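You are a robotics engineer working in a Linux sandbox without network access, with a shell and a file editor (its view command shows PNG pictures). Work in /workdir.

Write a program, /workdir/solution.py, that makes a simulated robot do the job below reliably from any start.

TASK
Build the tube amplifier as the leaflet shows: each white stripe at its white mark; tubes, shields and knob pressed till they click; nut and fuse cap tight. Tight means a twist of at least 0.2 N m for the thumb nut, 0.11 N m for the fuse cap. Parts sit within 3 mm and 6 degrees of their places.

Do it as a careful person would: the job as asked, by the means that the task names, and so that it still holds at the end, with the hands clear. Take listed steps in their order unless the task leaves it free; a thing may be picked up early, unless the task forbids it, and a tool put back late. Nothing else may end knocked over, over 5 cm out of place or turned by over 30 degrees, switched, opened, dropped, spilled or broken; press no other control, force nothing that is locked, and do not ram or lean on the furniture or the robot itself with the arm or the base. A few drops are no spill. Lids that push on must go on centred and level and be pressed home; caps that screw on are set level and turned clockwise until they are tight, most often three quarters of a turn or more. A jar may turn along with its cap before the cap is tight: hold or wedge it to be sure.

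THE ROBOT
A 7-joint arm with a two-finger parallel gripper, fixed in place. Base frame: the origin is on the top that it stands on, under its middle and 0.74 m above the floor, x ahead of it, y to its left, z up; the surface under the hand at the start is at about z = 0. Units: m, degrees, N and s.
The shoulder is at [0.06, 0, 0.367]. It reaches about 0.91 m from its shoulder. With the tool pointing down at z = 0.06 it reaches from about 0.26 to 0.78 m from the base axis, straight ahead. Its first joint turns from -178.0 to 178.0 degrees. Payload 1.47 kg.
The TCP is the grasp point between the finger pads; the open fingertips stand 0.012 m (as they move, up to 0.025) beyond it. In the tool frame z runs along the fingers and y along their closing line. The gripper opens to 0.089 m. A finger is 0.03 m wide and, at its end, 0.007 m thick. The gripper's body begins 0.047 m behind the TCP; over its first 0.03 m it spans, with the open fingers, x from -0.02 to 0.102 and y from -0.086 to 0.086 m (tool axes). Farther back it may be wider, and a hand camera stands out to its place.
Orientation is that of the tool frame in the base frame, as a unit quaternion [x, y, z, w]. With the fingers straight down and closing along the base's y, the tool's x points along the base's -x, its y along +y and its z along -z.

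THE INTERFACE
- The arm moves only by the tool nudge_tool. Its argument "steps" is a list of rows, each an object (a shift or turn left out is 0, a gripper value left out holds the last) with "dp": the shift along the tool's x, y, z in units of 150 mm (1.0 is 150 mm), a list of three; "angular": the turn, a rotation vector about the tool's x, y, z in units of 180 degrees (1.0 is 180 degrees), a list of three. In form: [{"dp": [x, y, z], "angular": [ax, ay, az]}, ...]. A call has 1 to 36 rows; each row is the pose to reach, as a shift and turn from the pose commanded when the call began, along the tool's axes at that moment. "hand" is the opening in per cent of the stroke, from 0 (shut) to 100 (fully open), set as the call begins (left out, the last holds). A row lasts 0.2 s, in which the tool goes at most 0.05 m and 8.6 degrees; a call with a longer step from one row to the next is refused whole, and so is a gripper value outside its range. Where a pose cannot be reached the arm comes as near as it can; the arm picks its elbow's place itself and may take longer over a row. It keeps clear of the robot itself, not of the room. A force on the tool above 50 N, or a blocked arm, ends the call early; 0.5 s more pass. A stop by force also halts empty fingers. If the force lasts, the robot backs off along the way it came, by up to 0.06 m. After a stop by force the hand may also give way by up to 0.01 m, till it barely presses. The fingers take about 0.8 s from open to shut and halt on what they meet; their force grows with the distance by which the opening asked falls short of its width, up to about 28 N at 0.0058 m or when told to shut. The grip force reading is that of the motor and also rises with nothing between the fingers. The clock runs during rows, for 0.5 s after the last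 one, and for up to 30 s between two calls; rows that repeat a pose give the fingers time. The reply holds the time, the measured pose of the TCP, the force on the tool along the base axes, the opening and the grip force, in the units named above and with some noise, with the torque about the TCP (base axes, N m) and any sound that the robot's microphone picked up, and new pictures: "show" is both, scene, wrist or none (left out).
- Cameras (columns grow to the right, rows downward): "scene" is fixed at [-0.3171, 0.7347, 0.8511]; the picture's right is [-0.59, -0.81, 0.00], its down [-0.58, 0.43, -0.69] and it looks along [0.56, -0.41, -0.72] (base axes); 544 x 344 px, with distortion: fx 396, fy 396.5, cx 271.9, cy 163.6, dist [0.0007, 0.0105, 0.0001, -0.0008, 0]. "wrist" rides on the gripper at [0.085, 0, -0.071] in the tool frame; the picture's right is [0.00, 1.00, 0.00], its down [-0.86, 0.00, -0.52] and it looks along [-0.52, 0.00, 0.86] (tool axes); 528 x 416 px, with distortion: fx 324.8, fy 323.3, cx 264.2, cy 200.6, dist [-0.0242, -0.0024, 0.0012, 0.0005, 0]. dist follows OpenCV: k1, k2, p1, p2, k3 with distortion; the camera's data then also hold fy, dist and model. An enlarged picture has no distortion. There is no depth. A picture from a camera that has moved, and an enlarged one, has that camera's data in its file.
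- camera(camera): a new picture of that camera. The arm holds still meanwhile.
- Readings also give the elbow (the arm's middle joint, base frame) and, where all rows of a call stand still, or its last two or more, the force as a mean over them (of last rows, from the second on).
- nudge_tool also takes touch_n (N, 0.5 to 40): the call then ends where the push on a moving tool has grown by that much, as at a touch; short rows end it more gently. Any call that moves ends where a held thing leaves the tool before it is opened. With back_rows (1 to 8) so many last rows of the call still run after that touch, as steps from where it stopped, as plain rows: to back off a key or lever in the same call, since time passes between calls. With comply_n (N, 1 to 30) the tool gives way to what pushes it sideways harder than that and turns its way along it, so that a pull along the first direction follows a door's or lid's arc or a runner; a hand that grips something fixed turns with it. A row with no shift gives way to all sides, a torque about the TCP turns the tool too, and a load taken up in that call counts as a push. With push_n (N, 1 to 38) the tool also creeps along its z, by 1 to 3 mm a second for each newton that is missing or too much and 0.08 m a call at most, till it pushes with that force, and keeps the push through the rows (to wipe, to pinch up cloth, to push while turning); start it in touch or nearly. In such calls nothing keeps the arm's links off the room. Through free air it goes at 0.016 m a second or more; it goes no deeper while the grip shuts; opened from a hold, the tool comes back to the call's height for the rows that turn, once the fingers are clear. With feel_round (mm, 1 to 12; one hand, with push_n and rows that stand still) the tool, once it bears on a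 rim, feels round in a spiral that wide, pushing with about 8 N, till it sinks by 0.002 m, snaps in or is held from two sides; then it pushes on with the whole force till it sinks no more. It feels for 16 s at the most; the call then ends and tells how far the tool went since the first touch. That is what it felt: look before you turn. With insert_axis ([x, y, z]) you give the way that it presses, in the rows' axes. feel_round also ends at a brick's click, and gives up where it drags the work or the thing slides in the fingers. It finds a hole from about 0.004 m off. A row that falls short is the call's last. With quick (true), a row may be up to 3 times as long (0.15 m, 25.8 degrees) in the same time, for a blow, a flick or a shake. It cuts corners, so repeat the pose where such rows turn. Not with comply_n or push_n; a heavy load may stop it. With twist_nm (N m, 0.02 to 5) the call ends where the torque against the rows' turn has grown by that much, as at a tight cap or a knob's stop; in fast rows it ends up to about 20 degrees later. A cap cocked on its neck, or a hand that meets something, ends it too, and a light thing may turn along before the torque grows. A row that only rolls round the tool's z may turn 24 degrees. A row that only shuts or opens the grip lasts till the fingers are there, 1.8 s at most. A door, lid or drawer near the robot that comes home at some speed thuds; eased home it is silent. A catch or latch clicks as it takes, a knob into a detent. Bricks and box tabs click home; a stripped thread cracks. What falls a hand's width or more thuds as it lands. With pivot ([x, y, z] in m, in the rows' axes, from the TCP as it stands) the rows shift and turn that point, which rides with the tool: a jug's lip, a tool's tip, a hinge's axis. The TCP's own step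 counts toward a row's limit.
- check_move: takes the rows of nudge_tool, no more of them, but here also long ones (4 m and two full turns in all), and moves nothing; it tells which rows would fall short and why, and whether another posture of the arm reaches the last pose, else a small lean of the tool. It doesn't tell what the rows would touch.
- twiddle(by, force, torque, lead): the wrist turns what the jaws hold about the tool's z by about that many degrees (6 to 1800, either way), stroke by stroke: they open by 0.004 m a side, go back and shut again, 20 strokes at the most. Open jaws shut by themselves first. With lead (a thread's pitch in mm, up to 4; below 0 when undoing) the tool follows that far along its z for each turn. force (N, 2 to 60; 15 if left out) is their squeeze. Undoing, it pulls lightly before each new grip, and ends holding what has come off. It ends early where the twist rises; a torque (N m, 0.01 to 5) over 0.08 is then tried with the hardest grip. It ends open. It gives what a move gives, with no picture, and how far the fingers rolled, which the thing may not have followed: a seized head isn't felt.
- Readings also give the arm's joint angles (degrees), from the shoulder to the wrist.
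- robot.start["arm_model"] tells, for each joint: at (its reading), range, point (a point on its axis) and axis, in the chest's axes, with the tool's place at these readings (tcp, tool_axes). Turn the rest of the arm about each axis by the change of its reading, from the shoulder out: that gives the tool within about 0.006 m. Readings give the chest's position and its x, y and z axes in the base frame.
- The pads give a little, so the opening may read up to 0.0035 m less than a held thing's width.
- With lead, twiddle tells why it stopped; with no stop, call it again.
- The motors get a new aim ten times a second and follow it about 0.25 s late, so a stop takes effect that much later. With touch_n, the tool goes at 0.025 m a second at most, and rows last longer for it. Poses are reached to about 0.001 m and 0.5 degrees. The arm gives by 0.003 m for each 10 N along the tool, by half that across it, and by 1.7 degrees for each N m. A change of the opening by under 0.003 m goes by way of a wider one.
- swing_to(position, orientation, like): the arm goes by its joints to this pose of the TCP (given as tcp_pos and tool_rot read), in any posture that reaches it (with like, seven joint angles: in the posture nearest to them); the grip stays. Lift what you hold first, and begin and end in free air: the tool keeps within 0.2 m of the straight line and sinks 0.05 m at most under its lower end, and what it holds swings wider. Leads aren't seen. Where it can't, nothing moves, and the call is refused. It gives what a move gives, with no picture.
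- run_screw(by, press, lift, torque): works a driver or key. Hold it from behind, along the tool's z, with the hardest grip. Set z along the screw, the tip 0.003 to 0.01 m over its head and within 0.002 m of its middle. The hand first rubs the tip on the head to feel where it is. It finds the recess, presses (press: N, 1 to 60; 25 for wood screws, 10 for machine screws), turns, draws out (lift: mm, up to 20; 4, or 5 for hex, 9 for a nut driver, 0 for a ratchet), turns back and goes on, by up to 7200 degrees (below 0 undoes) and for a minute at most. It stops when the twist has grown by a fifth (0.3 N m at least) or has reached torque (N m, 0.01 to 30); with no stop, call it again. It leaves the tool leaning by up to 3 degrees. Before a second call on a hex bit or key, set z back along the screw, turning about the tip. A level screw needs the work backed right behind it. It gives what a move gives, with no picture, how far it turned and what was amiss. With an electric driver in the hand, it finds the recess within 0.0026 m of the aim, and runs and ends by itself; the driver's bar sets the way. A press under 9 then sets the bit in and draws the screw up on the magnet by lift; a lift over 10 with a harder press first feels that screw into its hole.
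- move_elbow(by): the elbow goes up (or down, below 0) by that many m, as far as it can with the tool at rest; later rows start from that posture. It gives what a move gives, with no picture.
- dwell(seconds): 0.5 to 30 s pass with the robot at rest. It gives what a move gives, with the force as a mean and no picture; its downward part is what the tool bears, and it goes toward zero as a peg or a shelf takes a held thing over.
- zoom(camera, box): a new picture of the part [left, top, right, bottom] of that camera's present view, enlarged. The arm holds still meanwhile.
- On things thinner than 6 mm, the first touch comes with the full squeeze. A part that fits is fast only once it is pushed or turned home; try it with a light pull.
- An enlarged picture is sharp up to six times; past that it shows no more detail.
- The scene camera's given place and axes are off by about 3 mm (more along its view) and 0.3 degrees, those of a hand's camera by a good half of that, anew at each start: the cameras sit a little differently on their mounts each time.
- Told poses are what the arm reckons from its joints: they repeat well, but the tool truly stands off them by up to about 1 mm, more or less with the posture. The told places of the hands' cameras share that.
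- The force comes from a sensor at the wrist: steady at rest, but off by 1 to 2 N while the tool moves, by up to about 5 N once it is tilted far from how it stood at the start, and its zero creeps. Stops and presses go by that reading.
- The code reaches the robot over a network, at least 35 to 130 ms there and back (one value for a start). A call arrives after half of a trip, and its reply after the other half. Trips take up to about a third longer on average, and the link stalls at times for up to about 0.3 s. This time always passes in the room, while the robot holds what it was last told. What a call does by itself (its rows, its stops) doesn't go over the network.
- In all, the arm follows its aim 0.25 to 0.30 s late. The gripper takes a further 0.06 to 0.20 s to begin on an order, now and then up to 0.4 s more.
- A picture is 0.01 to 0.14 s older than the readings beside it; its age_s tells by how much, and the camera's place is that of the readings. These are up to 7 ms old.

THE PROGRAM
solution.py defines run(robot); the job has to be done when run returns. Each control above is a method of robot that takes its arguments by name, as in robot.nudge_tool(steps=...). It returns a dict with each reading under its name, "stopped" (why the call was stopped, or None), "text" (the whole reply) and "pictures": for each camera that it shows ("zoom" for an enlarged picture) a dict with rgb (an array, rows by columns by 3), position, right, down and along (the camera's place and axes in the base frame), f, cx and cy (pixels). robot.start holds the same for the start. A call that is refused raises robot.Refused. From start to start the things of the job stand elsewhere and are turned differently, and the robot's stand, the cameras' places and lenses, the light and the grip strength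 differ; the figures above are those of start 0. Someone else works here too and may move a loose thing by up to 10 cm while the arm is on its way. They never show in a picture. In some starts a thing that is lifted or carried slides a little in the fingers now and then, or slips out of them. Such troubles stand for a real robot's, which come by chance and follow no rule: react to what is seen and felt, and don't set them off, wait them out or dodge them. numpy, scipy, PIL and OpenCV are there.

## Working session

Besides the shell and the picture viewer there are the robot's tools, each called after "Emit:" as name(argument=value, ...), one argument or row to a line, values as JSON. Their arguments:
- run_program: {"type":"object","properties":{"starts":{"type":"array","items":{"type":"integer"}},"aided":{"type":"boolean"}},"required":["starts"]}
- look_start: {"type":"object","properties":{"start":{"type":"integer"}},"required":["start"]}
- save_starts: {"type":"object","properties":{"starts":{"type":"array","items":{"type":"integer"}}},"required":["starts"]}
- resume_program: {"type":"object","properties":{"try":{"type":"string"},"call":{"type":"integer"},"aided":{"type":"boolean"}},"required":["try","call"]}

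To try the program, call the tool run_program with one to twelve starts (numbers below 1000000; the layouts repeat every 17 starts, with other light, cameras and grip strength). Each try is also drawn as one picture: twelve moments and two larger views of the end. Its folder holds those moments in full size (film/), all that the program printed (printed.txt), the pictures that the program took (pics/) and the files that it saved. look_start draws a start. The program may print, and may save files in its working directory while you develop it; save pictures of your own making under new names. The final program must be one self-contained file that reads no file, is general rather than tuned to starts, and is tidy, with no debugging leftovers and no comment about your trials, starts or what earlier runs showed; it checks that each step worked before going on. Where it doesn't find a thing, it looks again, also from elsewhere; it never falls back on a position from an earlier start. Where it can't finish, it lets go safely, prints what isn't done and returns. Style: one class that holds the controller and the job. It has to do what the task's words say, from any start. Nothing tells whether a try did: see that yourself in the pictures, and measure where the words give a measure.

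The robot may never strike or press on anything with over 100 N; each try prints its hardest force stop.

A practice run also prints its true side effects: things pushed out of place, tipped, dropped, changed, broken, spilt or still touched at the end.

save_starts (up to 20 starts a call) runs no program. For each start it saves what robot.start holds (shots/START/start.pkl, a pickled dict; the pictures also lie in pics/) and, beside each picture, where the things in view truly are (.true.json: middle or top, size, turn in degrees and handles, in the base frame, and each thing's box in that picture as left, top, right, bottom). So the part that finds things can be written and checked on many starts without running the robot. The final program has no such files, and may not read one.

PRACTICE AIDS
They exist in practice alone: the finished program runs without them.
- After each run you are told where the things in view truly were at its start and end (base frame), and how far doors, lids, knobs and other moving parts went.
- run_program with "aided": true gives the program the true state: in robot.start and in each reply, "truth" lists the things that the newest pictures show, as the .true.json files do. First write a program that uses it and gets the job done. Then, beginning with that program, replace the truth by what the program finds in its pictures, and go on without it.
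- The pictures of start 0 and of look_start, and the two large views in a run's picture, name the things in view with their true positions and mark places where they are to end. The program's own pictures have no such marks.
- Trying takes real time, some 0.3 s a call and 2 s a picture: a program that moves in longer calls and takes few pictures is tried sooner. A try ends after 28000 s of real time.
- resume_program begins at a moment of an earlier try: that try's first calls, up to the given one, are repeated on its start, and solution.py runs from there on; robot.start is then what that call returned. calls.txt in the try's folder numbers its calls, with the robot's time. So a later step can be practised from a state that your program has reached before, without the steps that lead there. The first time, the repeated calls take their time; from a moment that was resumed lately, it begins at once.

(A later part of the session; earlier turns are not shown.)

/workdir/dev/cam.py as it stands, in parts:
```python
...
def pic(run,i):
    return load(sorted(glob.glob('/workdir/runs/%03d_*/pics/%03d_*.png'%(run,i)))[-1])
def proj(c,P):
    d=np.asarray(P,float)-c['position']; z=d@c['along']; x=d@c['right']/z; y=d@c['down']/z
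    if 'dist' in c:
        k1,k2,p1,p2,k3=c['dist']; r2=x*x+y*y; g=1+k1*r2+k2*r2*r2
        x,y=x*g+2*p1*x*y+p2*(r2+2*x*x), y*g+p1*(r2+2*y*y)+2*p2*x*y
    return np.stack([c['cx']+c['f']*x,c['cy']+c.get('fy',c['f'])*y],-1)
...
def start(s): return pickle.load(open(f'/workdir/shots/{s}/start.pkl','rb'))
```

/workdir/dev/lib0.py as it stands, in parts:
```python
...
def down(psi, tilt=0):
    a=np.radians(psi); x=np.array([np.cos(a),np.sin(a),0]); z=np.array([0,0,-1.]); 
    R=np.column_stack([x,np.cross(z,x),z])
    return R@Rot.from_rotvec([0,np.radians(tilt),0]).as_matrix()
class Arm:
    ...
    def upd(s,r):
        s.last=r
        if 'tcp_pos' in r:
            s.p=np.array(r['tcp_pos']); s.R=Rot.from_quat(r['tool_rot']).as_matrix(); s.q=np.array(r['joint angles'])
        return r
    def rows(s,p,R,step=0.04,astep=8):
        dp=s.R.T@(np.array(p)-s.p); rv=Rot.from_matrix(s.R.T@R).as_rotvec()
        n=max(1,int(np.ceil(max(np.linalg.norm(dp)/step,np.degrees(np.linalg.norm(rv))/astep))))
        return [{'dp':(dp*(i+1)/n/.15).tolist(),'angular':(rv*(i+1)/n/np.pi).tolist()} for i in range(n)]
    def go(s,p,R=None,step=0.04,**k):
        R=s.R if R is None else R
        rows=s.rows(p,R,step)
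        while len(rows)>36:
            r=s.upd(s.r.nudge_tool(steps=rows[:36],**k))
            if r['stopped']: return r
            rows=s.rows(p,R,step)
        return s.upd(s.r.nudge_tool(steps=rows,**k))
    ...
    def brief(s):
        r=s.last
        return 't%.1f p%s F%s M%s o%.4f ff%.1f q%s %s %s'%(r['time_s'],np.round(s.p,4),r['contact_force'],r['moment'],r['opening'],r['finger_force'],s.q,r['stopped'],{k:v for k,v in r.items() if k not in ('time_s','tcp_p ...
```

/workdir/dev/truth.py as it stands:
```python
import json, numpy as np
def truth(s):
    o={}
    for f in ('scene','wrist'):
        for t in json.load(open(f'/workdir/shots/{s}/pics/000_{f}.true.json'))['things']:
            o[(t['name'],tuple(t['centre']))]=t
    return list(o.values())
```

View /workdir/pics/b.png

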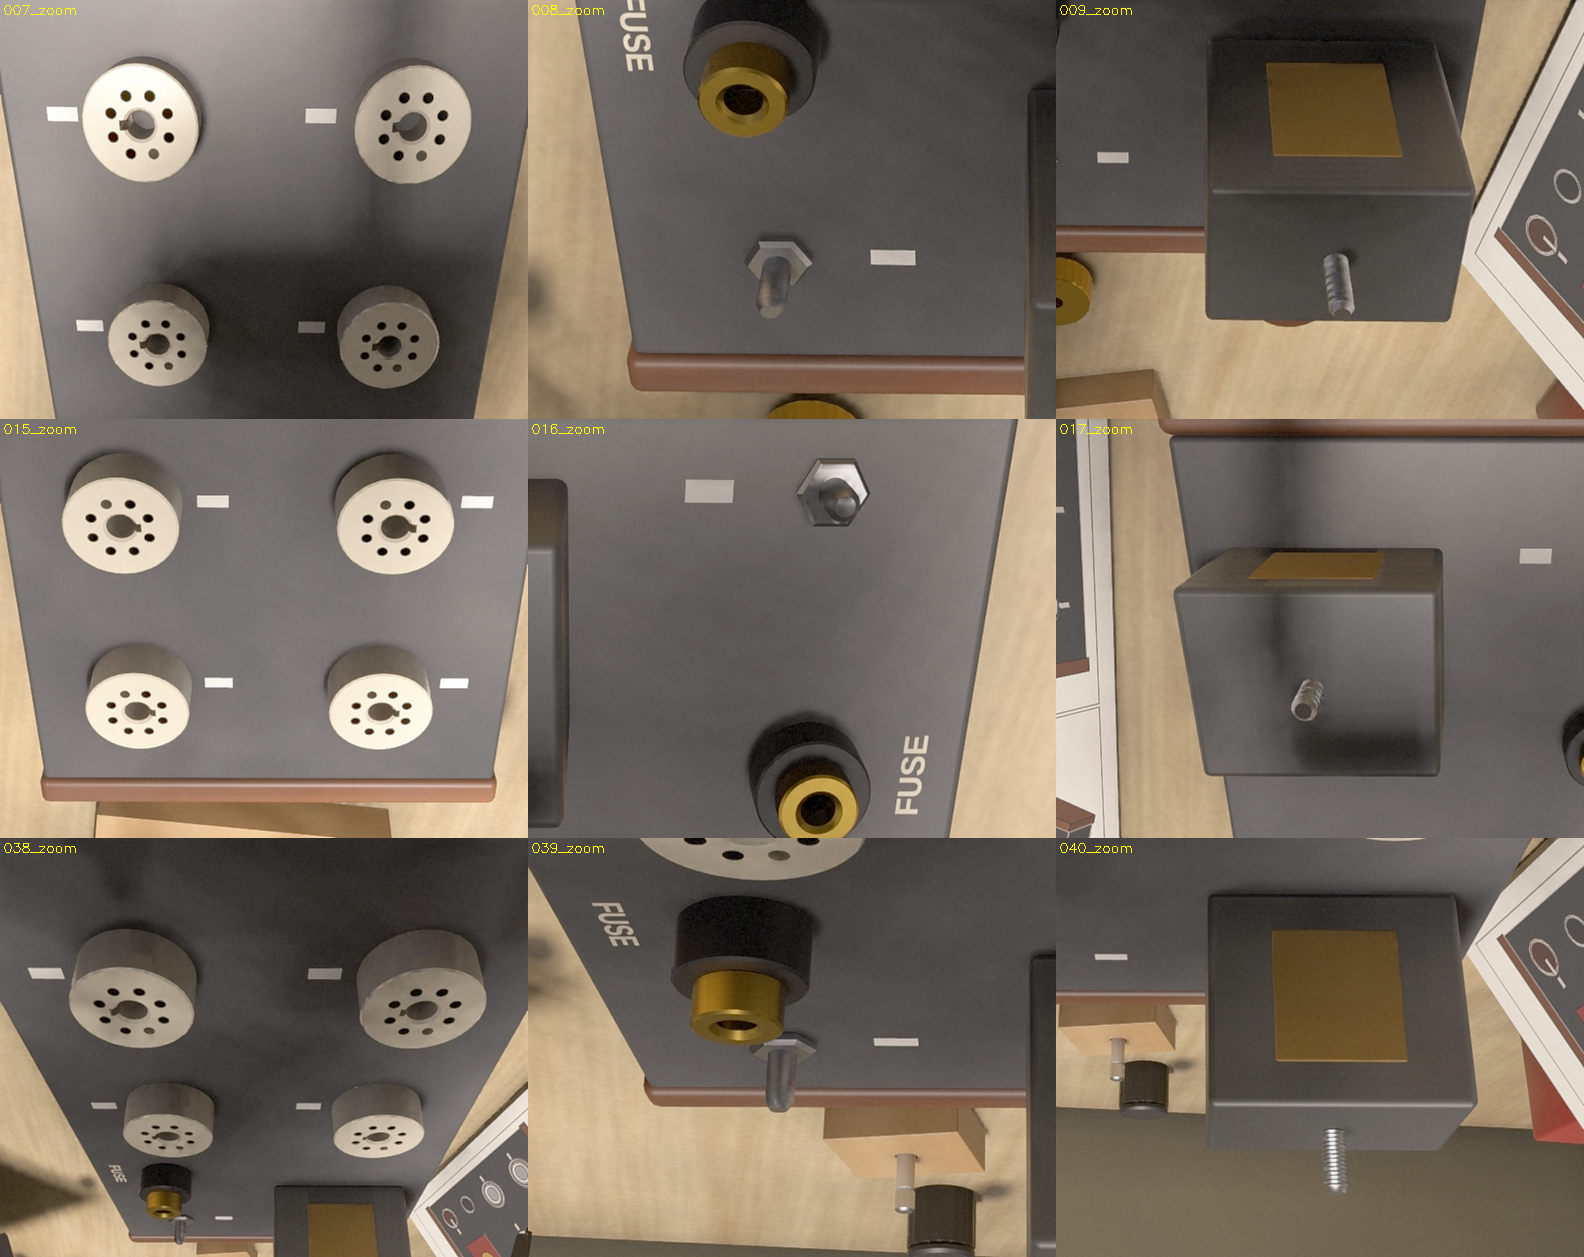

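View /workdir/pics/a.png

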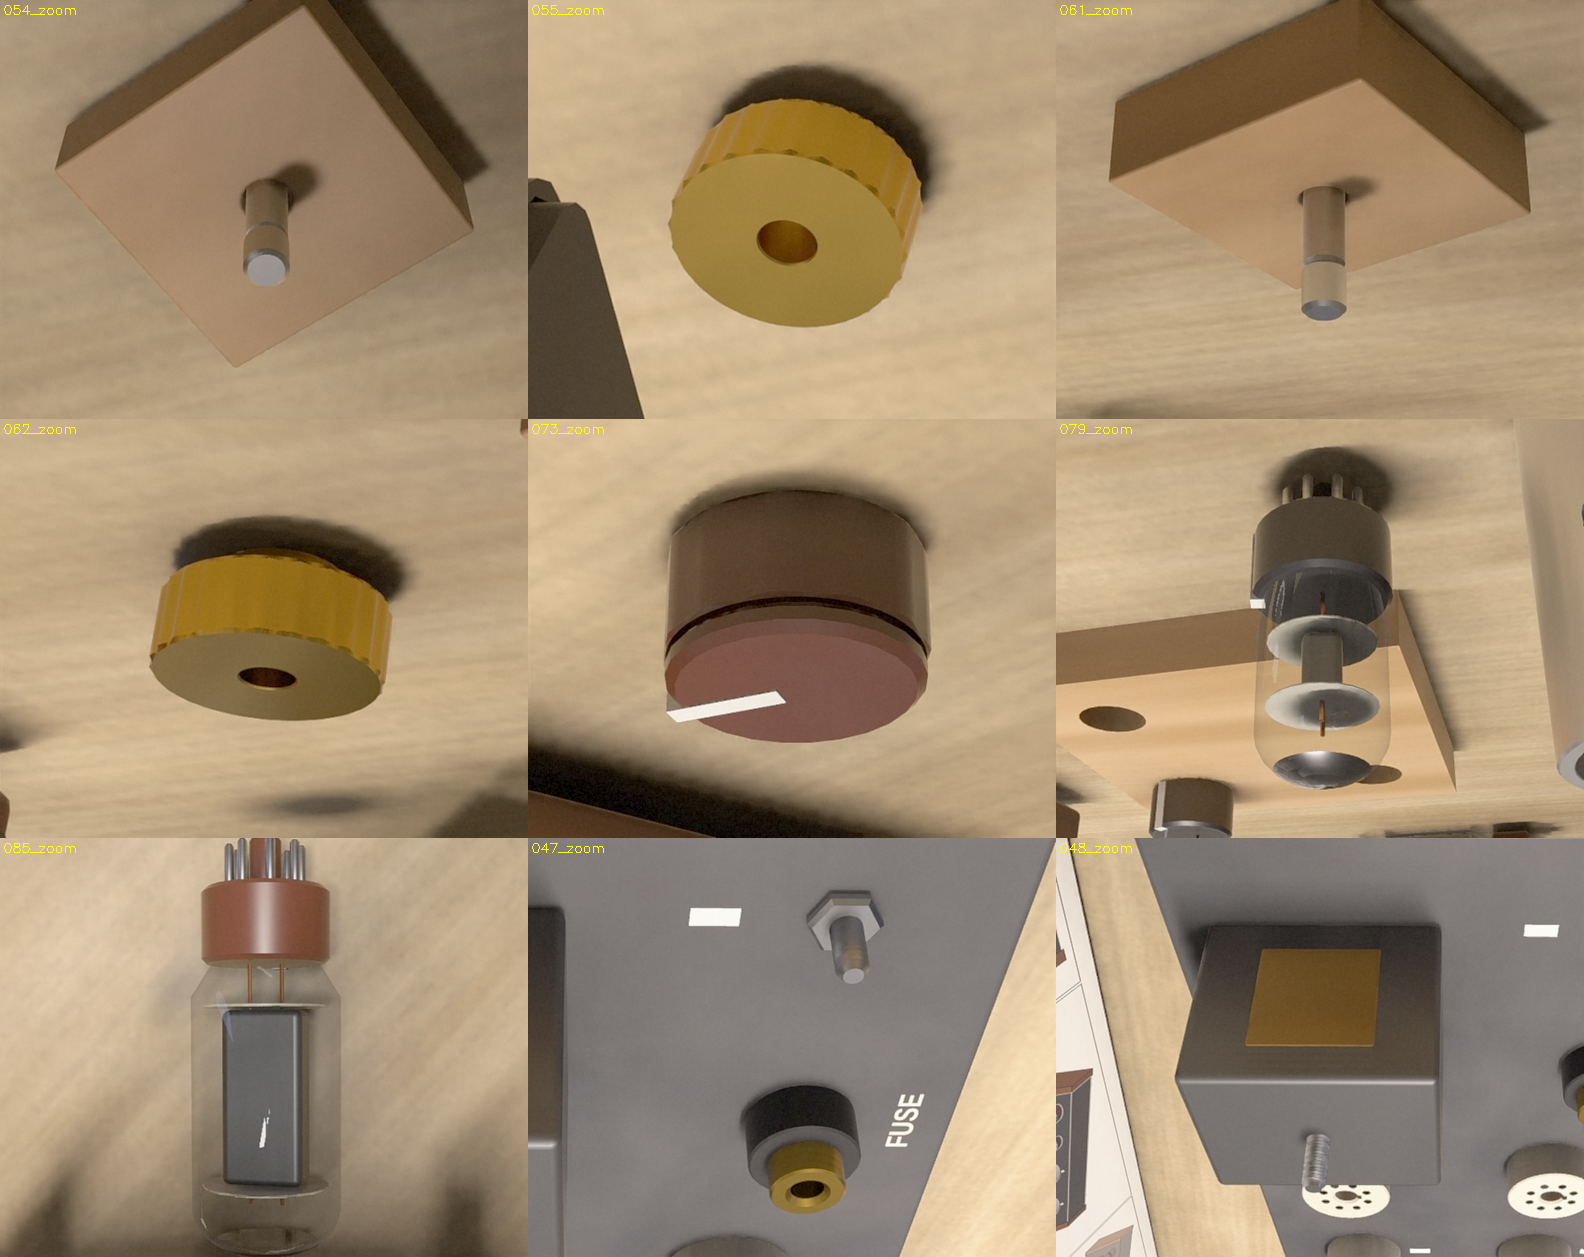

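```bash
cd /workdir; cat > dev/tri.py <<'EOF'
import sys; sys.path.insert(0,'dev')
from cam import *
from scipy.optimize import least_squares
from scipy.spatial.transform import Rotation as Rot
off={7:(0,0),8:(528,0),9:(1056,0),15:(0,419),16:(528,419),17:(1056,419),38:(0,838),39:(528,838),40:(1056,838),47:(528,838),48:(1056,838)}
obs={'A':{7:(141,123),15:(381,711),38:(133,1008)},'B':{7:(413,125),15:(137,711),38:(422,1009)},'C':{7:(158,343),15:(396,526),38:(168,1136)},'D':{7:(388,346),15:(121,526),38:(378,1137),48:(1347,1195)},
'mA':{7:(62,114),15:(454,683),38:(46,973)},'mB':{7:(320.5,116),15:(218.5,682.5),38:(325,974)},'mC':{7:(90,325.5),15:(477.5,502),38:(104,1105.5)},'mD':{7:(311.5,327),15:(212.5,501),38:(308.5,1106)},
'mK':{8:(893,257.5),9:(1112.5,157.5),16:(709.5,491),17:(1535.5,556),39:(896,1042),40:(1111,957),47:(715,917),48:(1541,931)},
'fuse':{8:(743,99),16:(818,809),39:(737,1022),47:(807,1190)},'shaft':{8:(769.5,312),16:(842,507),39:(779,1108),47:(853,976)},
'stud':{9:(1342,312),17:(1304,711),40:(1336,1190),48:(1315,1187)},
't1':{9:(1208,191),17:(1441,775),40:(1208,1104)},'t2':{9:(1473,192),17:(1205,775),40:(1477,1105)},'t3':{9:(1206,320),17:(1442,594),48:(1440,1081)},'t4':{9:(1450,321),17:(1175,593),48:(1176,1080)},
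}
P={i:pic(4,i) for i in off}
names=list(obs)
def cams(x):
    o={}
    for i,c in P.items():
        A=np.column_stack([c['right'],c['down'],c['along']]); A2=A@Rot.from_rotvec(x[3:6]).as_matrix()
        o[i]=dict(c,position=c['position']+A@x[:3],right=A2[:,0],down=A2[:,1],along=A2[:,2])
    return o
def res(x):
    C=cams(x);r=[]
    for k,n in enumerate(names):
        for i,u in obs[n].items(): r+=list((proj(C[i],x[6+3*k:9+3*k])-(np.array(u)-off[i]))*1000/C[i]['f'])
    return np.r_[r,x[:3]/.002,x[3:6]/.003]
x=np.r_[np.zeros(6),np.tile([.344,-.042,.05],len(names))]
s=least_squares(res,x,x_scale='jac'); print(s.x[:3]*1000,np.degrees(s.x[3:6]),np.std(s.fun))
X=s.x[6:].reshape(-1,3); D=dict(zip(names,X))
v=(D['C']+D['D']-D['A']-D['B']); yaw=np.arctan2(v[1],v[0]); print(np.degrees(yaw))
Rc=Rot.from_euler('z',yaw).as_matrix()
for n in names: print(n,np.round((D[n]-[.344,-.042,0])@Rc*1000,1))
pickle.dump((s.x[:6],yaw,D),open('dev/tri.pkl','wb'))
EOF
python3 dev/tri.py
```

```text
[-0.08707046  0.43974357 -0.93936053] [-0.02227013 -0.1529327  -0.03556285] 0.6450777057495104
-125.19739364215359
A [-86.8 -36.   62.4]
B [-87.   41.9  62.6]
C [-14.3 -36.   62.6]
D [-14.4  41.9  62.8]
mA [-86.4 -61.7  49.8]
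mB [-86.5  16.4  49.9]
mC [-14.2 -61.4  49.7]
mD [-14.4  16.7  49.6]
mK [105.9 -22.1  49.7]
fuse [ 47.7 -45.8  68.1]
shaft [105.9 -45.4  64.2]
stud [ 83.6  36.2 118. ]
t1 [ 60.4   4.8 103. ]
t2 [ 60.   67.1 102.9]
t3 [107.3   4.6 103.1]
t4 [107.   67.2 102.9]
```

```bash
cd /workdir; python3 -c "
import sys; sys.path.insert(0,'dev')
from truth import *
S=dict(A=(-.0865,-.036),C=(-.014,-.036),fuse=(.048,-.046),shaft=(.106,-.0455),stud=(.084,.036))
def plate(p): return np.hypot(max(p[0]-.142,-.135-p[0],0),max(p[1]-.225,-.125-p[1],0))
for s in range(17):
    T=truth(s); ch=[t for t in T if 'chassis' in t['name']][0]; a=np.radians(ch['yaw']); R=np.array([[np.cos(a),-np.sin(a)],[np.sin(a),np.cos(a)]])
    o=''
    for n,v in S.items():
        p=ch['centre'][:2]+R@v; o+=' %s(%.2f,%.2f) r%.3f/%.3f'%(n,*p,np.hypot(p[0]-.06,p[1]),plate(p))
    print(s,o)
    print('      ',[(t['name'].split()[0],round(np.hypot(t['centre'][0]-.06,t['centre'][1]),3).item(),round(float(plate(t['centre'])),3)) for t in T if t is not ch and (plate(t['centre'])<.1 or np.hypot(t['centre'][0]-.06,t['centre'][1])>.62)])
"
```

```text
0  A(0.19,0.27) r0.299/0.067 C(0.20,0.20) r0.239/0.054 fuse(0.19,0.13) r0.186/0.048 shaft(0.19,0.08) r0.153/0.051 stud(0.27,0.10) r0.236/0.131
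       [('tube', 0.648, 0.41), ('tube', 0.745, 0.514)]
1  A(0.37,0.07) r0.317/0.228 C(0.31,0.02) r0.256/0.173 fuse(0.26,-0.01) r0.202/0.120 shaft(0.22,-0.05) r0.166/0.076 stud(0.29,-0.10) r0.248/0.146
       [('tube', 0.681, 0.594), ('fuse', 0.181, 0.034)]
2  A(0.26,-0.02) r0.200/0.117 C(0.21,-0.08) r0.170/0.070 fuse(0.16,-0.12) r0.157/0.023 shaft(0.13,-0.16) r0.176/0.037 stud(0.20,-0.20) r0.245/0.096
       []
3  A(0.30,-0.02) r0.246/0.163 C(0.25,-0.07) r0.200/0.106 fuse(0.19,-0.10) r0.165/0.051 shaft(0.15,-0.13) r0.160/0.011 stud(0.21,-0.19) r0.241/0.095
       []
4  A(0.23,0.18) r0.244/0.088 C(0.22,0.10) r0.191/0.079 fuse(0.20,0.04) r0.150/0.061 shaft(0.20,-0.01) r0.138/0.055 stud(0.28,-0.00) r0.221/0.138
       []
5  A(0.35,-0.01) r0.287/0.205 C(0.30,-0.07) r0.253/0.162 fuse(0.26,-0.11) r0.228/0.118 shaft(0.23,-0.16) r0.228/0.090 stud(0.30,-0.19) r0.308/0.174
       [('tall', 0.7, 0.598), ('tube', 0.69, 0.577), ('tube', 0.638, 0.5), ('thumb', 0.159, 0.077)]
6  A(0.34,0.01) r0.284/0.202 C(0.29,-0.03) r0.227/0.143 fuse(0.23,-0.06) r0.179/0.087 shaft(0.18,-0.09) r0.153/0.040 stud(0.25,-0.15) r0.238/0.108
       [('tube', 0.645, 0.561)]
7  A(0.23,0.15) r0.227/0.092 C(0.23,0.07) r0.189/0.092 fuse(0.22,0.01) r0.164/0.082 shaft(0.22,-0.05) r0.171/0.083 stud(0.31,-0.02) r0.247/0.164
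       [('tall', 0.32, 0.089)]
8  A(0.31,0.05) r0.258/0.170 C(0.27,-0.00) r0.205/0.123 fuse(0.22,-0.04) r0.163/0.076 shaft(0.18,-0.09) r0.149/0.039 stud(0.26,-0.12) r0.232/0.116
       [('tube', 0.647, 0.565)]
9  A(0.27,-0.03) r0.210/0.126 C(0.22,-0.08) r0.181/0.079 fuse(0.17,-0.12) r0.168/0.032 shaft(0.14,-0.17) r0.185/0.043 stud(0.21,-0.20) r0.255/0.106
       []
10  A(0.12,-0.21) r0.222/0.089 C(0.05,-0.20) r0.205/0.079 fuse(-0.01,-0.19) r0.200/0.061 shaft(-0.07,-0.18) r0.222/0.053 stud(-0.06,-0.26) r0.289/0.137
       []
11  A(0.21,0.28) r0.314/0.084 C(0.20,0.20) r0.249/0.062 fuse(0.19,0.14) r0.193/0.048 shaft(0.19,0.08) r0.152/0.044 stud(0.27,0.10) r0.232/0.127
       [('tube', 0.625, 0.406), ('tube', 0.663, 0.437)]
12  A(0.36,0.05) r0.308/0.222 C(0.32,-0.01) r0.263/0.181 fuse(0.28,-0.05) r0.226/0.137 shaft(0.25,-0.10) r0.212/0.104 stud(0.33,-0.13) r0.296/0.183
       [('tube', 0.708, 0.615), ('thumb', 0.224, 0.075)]
13  A(0.29,0.03) r0.236/0.152 C(0.25,-0.03) r0.193/0.109 fuse(0.21,-0.07) r0.162/0.065 shaft(0.17,-0.12) r0.163/0.031 stud(0.25,-0.15) r0.242/0.112
       []
14  A(0.36,-0.02) r0.300/0.218 C(0.31,-0.07) r0.258/0.166 fuse(0.26,-0.11) r0.224/0.116 shaft(0.22,-0.15) r0.216/0.078 stud(0.29,-0.19) r0.298/0.162
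       [('tall', 0.216, 0.083), ('thumb', 0.214, 0.076)]
15  A(0.20,0.13) r0.193/0.056 C(0.27,0.11) r0.231/0.123 fuse(0.32,0.07) r0.268/0.176 shaft(0.37,0.05) r0.316/0.230 stud(0.38,0.13) r0.350/0.241
       [('tall', 0.28, 0.053)]
16  A(0.18,0.38) r0.399/0.160 C(0.18,0.31) r0.331/0.092 fuse(0.17,0.25) r0.270/0.037 shaft(0.17,0.19) r0.220/0.031 stud(0.25,0.21) r0.287/0.112
       [('tall', 0.696, 0.457), ('short', 0.638, 0.413), ('tube', 0.67, 0.433), ('amplifier', 0.171, 0.057)]
```

```bash
cd /workdir; cat > dev/kin.py <<'EOF'
import numpy as np
from scipy.spatial.transform import Rotation as Rot
SHOULDER=np.array([.06,0,.367]); UPPER=np.array([.0525,0,.293]); FORE=np.array([-.0775,0,.3425]); HAND=np.array([-.076,0,.247])
LIMITS=np.array([[-175,175],[-116,118],[-175,175],[-3,181],[-175,175],[-95,178],[-175,175.]])
def rot(axis,deg):
    a=np.radians(np.asarray(deg,float)); c,s=np.cos(a),np.sin(a); R=np.zeros(a.shape+(3,3)); i,j,k=axis,(axis+1)%3,(axis+2)%3
    R[...,i,i]=1;R[...,j,j]=R[...,k,k]=c;R[...,k,j]=s;R[...,j,k]=-s
    return R
def wrap(a): return (a+180)%360-180
def fk(q):
    q=np.asarray(q,float)
    R3=rot(2,q[...,0])@rot(1,q[...,1])@rot(2,q[...,2]); E=SHOULDER+R3@UPPER
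    R4=R3@rot(1,q[...,3]); W=E+R4@FORE
    R6=R4@rot(2,q[...,4])@rot(1,q[...,5])
    return W+R6@HAND,R6@rot(2,q[...,6]+180),E,W
def ik(p,R,q7=np.arange(-170,171,5.)):
    R6=R@rot(2,-q7-180); w=p-R6@HAND-SHOULDER; d=np.linalg.norm(w,axis=1)
    a,b=np.linalg.norm(UPPER),np.linalg.norm(FORE)
    c=(d*d-a*a-b*b)/(2*a*b); ok=np.abs(c)<1
    R6,w,d,c,q7=R6[ok],w[ok],d[ok],c[ok],q7[ok]
    q4=np.degrees(np.arccos(c)+np.arctan2(UPPER[0],UPPER[2])-np.arctan2(FORE[0],FORE[2]))
    R4=rot(1,q4); v=(UPPER+R4@FORE)/d[:,None]; w=w/d[:,None]; n=R6[:,:,1]
    ey=np.broadcast_to([0,1.,0],v.shape); side=np.cross(ey,v)
    along=(R4[:,:,2]*v).sum(1); across=(R4[:,:,2]*side).sum(1)
    nw=(n*w).sum(1); e1=n-nw[:,None]*w; m=np.linalg.norm(e1,axis=1)+1e-12; e1/=m[:,None]; e2=np.cross(w,e1)
    c=-along*nw/(across*m); out=[]
    for s in (1,-1):
        u=c[:,None]*e1+s*np.sqrt(np.maximum(1-c*c,0))[:,None]*e2
        R3=np.stack([u,np.cross(w,u),w],-1)@np.stack([side,ey,v],1)
        M=np.swapaxes(R3@R4,1,2)@R6
        q5=np.degrees(np.arctan2(-M[:,0,1],M[:,1,1])); q6=np.degrees(np.arctan2(-M[:,2,0],M[:,2,2]))
        for t in (1,-1):
            q2=t*np.degrees(np.arccos(np.clip(R3[:,2,2],-1,1)))
            q1=np.degrees(np.arctan2(t*R3[:,1,2],t*R3[:,0,2])); q3=np.degrees(np.arctan2(t*R3[:,2,1],-t*R3[:,2,0]))
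            out.append(np.stack([q1,q2,q3,q4,q5,np.where(q6<-100,q6+360,q6),q7],1)[np.abs(c)<=1])
    q=np.vstack(out)
    return q[((q>LIMITS[:,0])&(q<LIMITS[:,1])).all(1)]
EOF
python3 -c "
import sys; sys.path.insert(0,'dev')
from kin import *; from cam import *; from lib0 import down
np.set_printoptions(precision=3,suppress=True,linewidth=150)
for s in [0,1,2,9]:
    d=start(s); p,R,E,W=fk(d['joint angles']); print(p-d['tcp_pos'],E-d['elbow'],Rot.from_matrix(R).as_quat())
import time;t=time.time()
for r,z in [(.138,.075),(.138,.12),(.15,.075),(.16,.03),(.18,.03),(.2,.06),(.745,.06)]:
    q=ik(np.array([.06+r,0,z]),down(0),np.arange(-170,171,10.)); q=q[(q[:,6]>=0)&(np.abs(q[:,2])<=90)]
    p,R,E,W=fk(q); print(r,z,len(q),np.abs(p-[.06+r,0,z]).max())
    if z==.075 and r<.14 or r==.16: print(np.hstack([q.round(0),E,W]))
print(time.time()-t)
"
```

```text
[ 0.001 -0.001 -0.001] [ 0.    -0.001 -0.   ] [ 0.001  1.    -0.     0.   ]
[-0. -0. -0.] [-0.  0.  0.] [-0.     1.    -0.001 -0.   ]
[ 0. -0. -0.] [0. 0. 0.] [ 0.     1.     0.001 -0.001]
[-0.  0. -0.] [-0.    -0.     0.001] [ 0.     1.     0.    -0.001]
0.138 0.075 13 2.655320407995987e-12
[[  53.       7.     -80.     175.    -117.      -8.      90.       0.129    0.005    0.657    0.198   -0.076    0.322]
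 [  43.       7.     -68.     173.    -124.      -8.     100.       0.133    0.002    0.656    0.211   -0.075    0.322]
 [  35.       7.     -57.     171.    -132.      -8.     110.       0.137   -0.       0.655    0.224   -0.071    0.322]
 [  28.       7.     -47.     170.    -139.      -8.     120.       0.14    -0.001    0.654    0.236   -0.066    0.322]
 [  21.       7.     -38.     168.    -146.      -8.     130.       0.143   -0.002    0.653    0.247   -0.058    0.322]
 [  16.       7.     -30.     167.    -153.      -8.     140.       0.146   -0.002    0.652    0.256   -0.049    0.322]
 [  12.       7.     -22.     166.    -160.      -8.     150.       0.148   -0.002    0.651    0.264   -0.038    0.322]
 [   7.       7.     -14.     165.    -167.      -8.     160.       0.149   -0.001    0.651    0.269   -0.026    0.322]
 [   4.       7.      -7.     165.    -173.      -8.     170.       0.15    -0.001    0.651    0.273   -0.013    0.322]
 [-111.     -11.      83.     180.     -99.     -11.      70.       0.126    0.028    0.656    0.172   -0.071    0.322]
 [-118.      -8.      89.     177.    -108.      -8.      80.       0.125    0.011    0.657    0.185   -0.075    0.322]
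 [  70.      54.     -81.     180.     -81.     -54.      70.       0.193    0.209    0.532    0.172   -0.071    0.322]
 [  78.      91.     -72.     177.     -72.     -90.      80.       0.172    0.275    0.347    0.185   -0.075    0.322]]
0.138 0.12 10 2.1172508191114048e-12
0.15 0.075 11 2.1738999489429034e-12
0.16 0.03 21 9.514056209525279e-13
[[-150.      98.      39.     181.    -141.      98.      30.      -0.171   -0.169    0.287    0.154   -0.038    0.277]
 [-139.      88.      49.     179.    -131.      87.      40.      -0.137   -0.222    0.342    0.162   -0.049    0.277]
 [-127.      74.      57.     177.    -122.      73.      50.      -0.081   -0.257    0.419    0.171   -0.058    0.277]
 [-115.      57.      60.     175.    -117.      55.      60.      -0.007   -0.256    0.504    0.182   -0.066    0.277]
 [-100.      41.      57.     173.    -115.      37.      70.       0.066   -0.218    0.569    0.194   -0.071    0.277]
 [ -83.      30.      48.     171.    -117.      24.      80.       0.12    -0.17     0.604    0.207   -0.075    0.277]
 [ -65.      24.      35.     168.    -121.      16.      90.       0.154   -0.13     0.618    0.22    -0.076    0.277]
 [ -49.      21.      23.     166.    -127.      10.     100.       0.175   -0.101    0.622    0.233   -0.075    0.277]
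 [ -37.      21.      14.     165.    -133.       7.     110.       0.189   -0.08     0.623    0.246   -0.071    0.277]
 [ -27.      21.       8.     163.    -140.       4.     120.       0.198   -0.063    0.623    0.258   -0.066    0.277]
 [ -20.      21.       4.     162.    -146.       3.     130.       0.205   -0.049    0.622    0.269   -0.058    0.277]
 [ -15.      21.       2.     160.    -153.       2.     140.       0.21    -0.038    0.621    0.278   -0.049    0.277]
 [ -10.      21.       1.     159.    -160.       1.     150.       0.214   -0.027    0.62     0.286   -0.038    0.277]
 [  -7.      22.       0.     159.    -166.       0.     160.       0.216   -0.018    0.62     0.291   -0.026    0.277]
 [  -3.      22.      -0.     158.    -173.      -0.     170.       0.217   -0.009    0.619    0.295   -0.013    0.277]
 [  31.      28.     -40.     181.     -39.     -29.      30.       0.226    0.06     0.606    0.154   -0.038    0.277]
 [  39.      33.     -48.     179.     -49.     -33.      40.       0.233    0.088    0.592    0.162   -0.049    0.277]
 [  46.      41.     -55.     177.     -58.     -39.      50.       0.24     0.125    0.568    0.171   -0.058    0.277]
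 [  54.      52.     -59.     175.     -63.     -50.      60.       0.241    0.175    0.526    0.182   -0.066    0.277]
 [  63.      67.     -62.     173.     -65.     -64.      70.       0.229    0.228    0.457    0.194   -0.071    0.277]
 [  72.      85.     -62.     171.     -63.     -81.      80.       0.197    0.264    0.367    0.207   -0.075    0.277]]
0.18 0.03 27 1.0258460747536446e-12
0.2 0.06 22 4.3604564403665336e-12Traceback (most recent call last):
  File "<string>", line 10, in <module>
    p,R,E,W=fk(q); print(r,z,len(q),np.abs(p-[.06+r,0,z]).max())
                                    ~~~~~~~~~~~~~~~~~~~~~~~~~^^
    return umr_maximum(a, axis, None, out, keepdims, initial, where)
ValueError: zero-size array to reduction operation maximum which has no identity
```

```bash
cd /workdir; cat > dev/e3.py <<'EOF'
def run(robot):
    a=Arm(robot)
    ch=[t for t in robot.start['truth'] if 'chassis' in t['name']][0]
    Rc=rot(2,ch['yaw']); C=np.array(ch['centre'])*[1,1,0]
    a.go([a.p[0],a.p[1],0.34],hand=50)
    np.set_printoptions(precision=3,suppress=True,linewidth=150)
    for name,P in [('shaft',[.106,-.0455,.082]),('fuse',[.048,-.046,.095])]:
        P=C+Rc@P; b=np.degrees(np.arctan2(P[1],P[0]-.06))
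        for psi,q7 in [(ch['yaw']+180,None),(ch['yaw'],None)]:
            R=down(psi); H=P+[0,0,.06]
            q=ik(H,R); q=q[np.abs(q[:,2])<100]
            cost=np.abs(q[:,2])+np.abs(q[:,1])+3*np.maximum(q[:,3]-170,0)+3*np.maximum(np.abs(q[:,[4,6]])-150,0).sum(1)
            q=q[np.argmin(cost)]
            print(name,'psi-b',wrap(psi-b).round(),'like',q.round())
            try:
                a.upd(robot.swing_to(position=(H+[0,0,.1]).tolist(),orientation=Rot.from_matrix(R).as_quat().tolist(),like=q.tolist())); print('  ',a.q,a.last['stopped'],a.last['time_s'])
                a.go(H,R); print('  ',a.q,a.last['stopped'],a.p-H)
                a.upd(robot.swing_to(position=H.tolist(),orientation=Rot.from_matrix(R).as_quat().tolist(),like=q.tolist())); print('  ',a.q,a.last['stopped'],a.last['time_s'])
            except robot.Refused as e: print('  refused',e); continue
            print('  ',robot.check_move(steps=a.rows(P,R))['text'])
            a.go(P,R,step=.02,show='scene'); print('  ',a.brief(),a.p-P)
            a.go(H+[0,0,.1],R)
EOF
cat dev/lib0.py dev/kin.py dev/e3.py > solution.py
```

```text
(no output)
```

Emit:
run_program(
  starts=[3,4],
  aided=true,
)

```text
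start 3: the program ran to its end; ended at 23 s after 13 calls; force stops 0; side effects: none; picture: runs/005_start3/film.png
truly, at the start (base frame, m): amplifier chassis middle [0.259, -0.105, 0.06], turned -142.0 degrees; transformer cover middle [0.13, -0.333, 0.029], turned -139.0 degrees; tall vacuum tube middle [0.64, -0.049, 0.017], turned -151.0 degrees; tall vacuum tube middle [0.409, 0.087, 0.056], turned -177.0 degrees; short vacuum tube middle [0.516, -0.038, 0.037], turned 109.0 degrees; short vacuum tube middle [0.558, 0.217, 0.037], turned 7.0 degrees; tube shield middle [0.296, 0.184, 0.039], turned 37.0 degrees; tube shield middle [0.465, 0.253, 0.039], turned -88.0 degrees; thumb nut middle [0.406, -0.16, 0.007], turned -6.0 degrees; fuse cap middle [0.227, -0.398, 0.013], turned 28.0 degrees; amplifier knob middle [0.078, -0.385, 0.009], turned 118.0 degrees; leaflet middle [0.483, -0.302, 0.133], turned -137.0 degrees; fuse block middle [0.098, -0.255, 0.007], turned -136.0 degrees
truly, at the end (base frame, m): amplifier chassis middle [0.259, -0.105, 0.06], turned -142.0 degrees; transformer cover middle [0.13, -0.333, 0.029], turned -139.0 degrees; tall vacuum tube middle [0.64, -0.049, 0.017], turned -151.0 degrees; tall vacuum tube middle [0.409, 0.087, 0.056], turned -177.0 degrees; short vacuum tube middle [0.516, -0.038, 0.037], turned 109.0 degrees; short vacuum tube middle [0.558, 0.217, 0.037], turned 7.0 degrees; tube shield middle [0.296, 0.184, 0.039], turned 37.0 degrees; tube shield middle [0.465, 0.253, 0.039], turned -88.0 degrees; thumb nut middle [0.406, -0.16, 0.007], turned -6.0 degrees; fuse cap middle [0.227, -0.398, 0.013], turned 28.0 degrees; fuse block middle [0.098, -0.255, 0.007], turned -136.0 degrees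; tube holder middle [0.455, 0.068, 0.009], turned -157.0 degrees; leaflet middle [0.483, -0.302, 0.133], turned -137.0 degrees
shaft psi-b 95.0 like [-127.  -16.   57.  163. -151.  -29.   45.]
   [-111.4  -34.7   36.4  157.4 -155.4  -54.2   47.1] None 4.8
   [-121.2  -13.1   53.8  162.3 -156.9  -27.7   52.9] None [ 0. -0. -0.]
  refused it found no way there; nothing moved
shaft psi-b -85.0 like [-127.  -16.   57.  163. -151.  -29. -135.]
   [-108.1  -32.9   34.7  157.  -157.5  -53.2 -129.9] None 10.4
   [-114.2  -11.6   48.2  162.1 -160.3  -27.1 -122.1] None [0.001 0.    0.   ]
  refused it found no way there; nothing moved
fuse psi-b 74.0 like [-104.  -19.   55.  162. -150.  -33.   65.]
   [ -94.5  -36.6   38.4  155.5 -154.3  -57.4   65.6] None 16.1
   [ -96.6  -15.4   49.4  161.3 -156.7  -31.1   73.1] None [-0.     0.001  0.   ]
  refused it found no way there; nothing moved
fuse psi-b -106.0 like [-104.  -19.   55.  162. -150.  -33. -115.]
   [ -90.4  -34.7   36.   155.2 -156.5  -56.2 -111. ] None 21.7
   [ -97.6  -16.    49.9  161.4 -155.8  -31.5 -107.7] None [-0.     0.001  0.001]
  refused it found no way there; nothing moved

start 4: the program ran to its end; ended at 2 s after 5 calls; force stops 0; side effects: none; picture: runs/005_start4/film.png
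truly, at the start (base frame, m): amplifier chassis middle [0.255, 0.085, 0.06], turned -97.0 degrees; transformer cover middle [0.249, -0.284, 0.029], turned 113.0 degrees; tall vacuum tube middle [0.34, 0.37, 0.056], turned -74.0 degrees; tall vacuum tube middle [0.271, 0.299, 0.056], turned -109.0 degrees; short vacuum tube middle [0.341, 0.3, 0.042], turned -64.0 degrees; short vacuum tube middle [0.212, 0.524, 0.037], turned -96.0 degrees; tube shield middle [0.169, 0.334, 0.039], turned 80.0 degrees; tube shield middle [0.245, 0.457, 0.039], turned -4.0 degrees; thumb nut middle [0.258, -0.109, 0.007], turned -155.0 degrees; fuse cap middle [0.313, -0.107, 0.013], turned 124.0 degrees; amplifier knob middle [0.447, -0.181, 0.009], turned 53.0 degrees; leaflet middle [0.516, 0.184, 0.133], turned -92.0 degrees; tube holder middle [0.306, 0.335, 0.009], turned -89.0 degrees; fuse block middle [0.313, -0.179, 0.007], turned -76.0 degrees
truly, at the end (base frame, m): amplifier chassis middle [0.255, 0.085, 0.06], turned -97.0 degrees; transformer cover middle [0.249, -0.284, 0.029], turned 113.0 degrees; tall vacuum tube middle [0.34, 0.37, 0.056], turned -74.0 degrees; tall vacuum tube middle [0.271, 0.299, 0.056], turned -109.0 degrees; short vacuum tube middle [0.341, 0.3, 0.042], turned -64.0 degrees; short vacuum tube middle [0.212, 0.524, 0.037], turned -96.0 degrees; tube shield middle [0.169, 0.334, 0.039], turned 80.0 degrees; tube shield middle [0.245, 0.457, 0.039], turned -4.0 degrees; thumb nut middle [0.258, -0.109, 0.007], turned -155.0 degrees; fuse cap middle [0.313, -0.107, 0.013], turned 124.0 degrees; amplifier knob middle [0.447, -0.181, 0.009], turned 53.0 degrees; leaflet middle [0.516, 0.184, 0.133], turned -92.0 degrees; tube holder middle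 [0.306, 0.335, 0.009], turned -89.0 degrees
shaft psi-b 89.0 like [ 56. -20. -47. 168. 150. -29. 135.]
  refused it found no way there; nothing moved
shaft psi-b -91.0 like [ 56. -20. -47. 168. 150. -29. -45.]
  refused it found no way there; nothing moved
fuse psi-b 66.0 like [ -47.  -22.   49.  165. -149.  -33.   70.]
  refused it found no way there; nothing moved
fuse psi-b -114.0 like [ -47.  -22.   49.  165. -149.  -33. -110.]
  refused it found no way there; nothing moved
```

```bash
cd /workdir; cat > dev/e3.py <<'EOF'
def run(robot):
    a=Arm(robot)
    np.set_printoptions(precision=3,suppress=True,linewidth=150)
    def sw(q,tag=''):
        p,R,_,_=fk(q)
        try:
            t=a.last['time_s']
            a.upd(robot.swing_to(position=p.tolist(),orientation=Rot.from_matrix(R).as_quat().tolist(),like=list(map(float,q)))); print(tag,p,np.round(q),'->',a.q.round(),a.last['stopped'],round(a.last['time_s']-t,1)); return True
        except robot.Refused as e: print(tag,p,np.round(q),'refused'); return False
    def pick(P,psi,q7):
        q=ik(np.array(P),down(psi),np.array([float(q7)])); 
        if not len(q): print('none',P,psi,q7); return None
        return q[np.argmin(np.abs(q[:,2])+np.abs(q[:,1]))]
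    a.go([a.p[0],a.p[1],0.34],hand=50)
    sw(pick([.45,0,.25],0,0)); sw(pick([.45,0,.25],0,10)); sw(pick([.45,0,.25],0,40)); sw(pick([.45,0,.25],90,-90))
    for psi,q7 in [(90,90),(90,60),(90,20),(0,150),(0,100)]:
        sw(pick([.45,0,.25],90,-90),'home')
        for r,z in [(.25,.2),(.2,.2),(.17,.2),(.17,.14),(.15,.14),(.138,.14)]:
            q=pick([.06+r,0,z],psi,q7)
            if q is not None: sw(q,'  psi%d'%psi)
        for r,z in [(.138,.14),(.138,.07)]:
            P=np.array([.06+r,0,z]); R=down(psi)
            print('    ',robot.check_move(steps=a.rows(P,R))['text'])
            a.go(P,R,step=.02); print('    ',a.q,a.last['stopped'],a.p-P)
        a.go([.3,0,.2]); print('    ',a.q)
EOF
cat dev/lib0.py dev/kin.py dev/e3.py > solution.py
```

```text
(no output)
```

Emit:
run_program(
  starts=[10],
)

```text
start 10: the program ran to its end; ended at 83 s after 59 calls; force stops 0; side effects: none; picture: runs/006_start10/film.png
truly, at the start (base frame, m): amplifier chassis middle [0.027, -0.238, 0.06], turned 172.0 degrees; transformer cover middle [-0.237, -0.376, 0.029], turned 7.0 degrees; tall vacuum tube middle [0.345, -0.364, 0.056], turned -164.0 degrees; tall vacuum tube middle [0.31, -0.119, 0.017], turned -101.0 degrees; short vacuum tube middle [0.21, -0.328, 0.015], turned 146.0 degrees; short vacuum tube middle [0.459, -0.114, 0.037], turned -85.0 degrees; tube shield middle [0.465, -0.291, 0.039], turned 49.0 degrees; tube shield middle [0.392, -0.485, 0.039], turned -83.0 degrees; thumb nut middle [0.004, -0.407, 0.007], turned 76.0 degrees; fuse cap middle [-0.277, -0.246, 0.013], turned 90.0 degrees; amplifier knob middle [-0.083, -0.407, 0.009], turned -120.0 degrees; tube holder middle [0.309, -0.33, 0.009], turned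 -179.0 degrees
truly, at the end (base frame, m): amplifier chassis middle [0.027, -0.238, 0.06], turned 172.0 degrees; transformer cover middle [-0.237, -0.376, 0.029], turned 7.0 degrees; tall vacuum tube middle [0.345, -0.364, 0.056], turned -164.0 degrees; tall vacuum tube middle [0.31, -0.119, 0.017], turned -101.0 degrees; short vacuum tube middle [0.21, -0.328, 0.015], turned 146.0 degrees; short vacuum tube middle [0.459, -0.114, 0.037], turned -85.0 degrees; tube shield middle [0.465, -0.291, 0.039], turned 49.0 degrees; tube shield middle [0.392, -0.485, 0.039], turned -83.0 degrees; thumb nut middle [0.004, -0.407, 0.007], turned 76.0 degrees; amplifier knob middle [-0.083, -0.407, 0.009], turned -120.0 degrees; tube holder middle [0.309, -0.33, 0.009], turned -179.0 degrees
.   0. 140.   0.  49. -90.] -> [ -4.  -9.   4. 140.   1.  48. -90.] None 4.5
  psi0 [ 0.31 -0.    0.2 ] [ -91.  -17.   80.  143. -155.  -43.  150.] -> [ -92.  -21.   79.  144. -150.  -44.  144.] None 5.4
  psi0 [ 0.26 -0.    0.2 ] [ -63.  -19.   52.  153. -157.  -42.  150.] -> [ -65.  -20.   54.  153. -156.  -42.  148.] None 1.3
  psi0 [ 0.23 -0.    0.2 ] [ -50.  -23.   39.  158. -159.  -42.  150.] -> [ -52.  -24.   40.  158. -158.  -42.  148.] None 1.1
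  psi0 [ 0.23 -0.    0.14] [ -69.  -11.   60.  161. -158.  -27.  150.] -> [ -73.  -12.   63.  160. -156.  -28.  148.] None 1.2
  psi0 [ 0.21 -0.    0.14] [ -55.  -13.   45.  164. -159.  -27.  150.] -> [ -58.  -14.   48.  164. -157.  -27.  148.] None 1.1
  psi0 [ 0.198 -0.     0.14 ] [ -49.  -15.   38.  167. -159.  -27.  150.] refused
     every row is in reach
     [ -51.4  -15.3   40.2  166.8 -158.   -26.7  147.8] None [ 0. -0. -0.]
     would fall short: row 1, 2 (row 1: the arm would meet the robot's body; short by 0.007 m and 0.0 degrees; another posture of the arm reaches the last pose)
     [ -51.6  -15.2   40.5  166.8 -157.9  -26.6  147.8] stopped in row 1: the arm was blocked (arm near the robot's body); the commanded pose is now the measured one [ 0.   -0.    0.07]
     [ -87.4  -20.    75.2  145.3 -151.7  -43.9  145.4]
home [ 0.45 -0.    0.25] [ -0.  -9.   0. 140.   0.  49. -90.] -> [ -1.  -9.   1. 140.   0.  49. -90.] None 5.6
  psi0 [ 0.31 -0.    0.2 ] [-107.  -75.   75.  152. -111.  -84.  100.] -> [-106.  -70.   75.  151. -112.  -80.  102.] None 4.6
  psi0 [ 0.26 -0.    0.2 ] [ -99.  -65.   68.  161. -119.  -74.  100.] -> [ -97.  -62.   68.  160. -120.  -71.  102.] None 1.0
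  psi0 [ 0.23 -0.    0.2 ] [ -93.  -63.   62.  166. -124.  -70.  100.] refused
  psi0 [ 0.23 -0.    0.14] [ -95.  -44.   73.  168. -117.  -49.  100.] refused
  psi0 [ 0.21 -0.    0.14] [ -90.  -43.   67.  172. -120.  -46.  100.] refused
  psi0 [ 0.198 -0.     0.14 ] [ -88.  -42.   64.  174. -122.  -45.  100.] refused
     every row is in reach
     [ -50.6  -15.4   39.2  166.9 -158.2  -26.8  148.1] None [-0.001 -0.001  0.   ]
     would fall short: row 1, 2 (row 1: the arm would meet the robot's body; short by 0.007 m and 0.0 degrees; another posture of the arm reaches the last pose)
     [ -51.5  -14.7   40.1  166.9 -158.2  -26.1  148. ] stopped in row 2: the arm was blocked (arm near the robot's body); the commanded pose is now the measured one [-0.    -0.001  0.068]
     [ -87.   -19.6   74.9  145.2 -152.1  -43.6  146.1]
```

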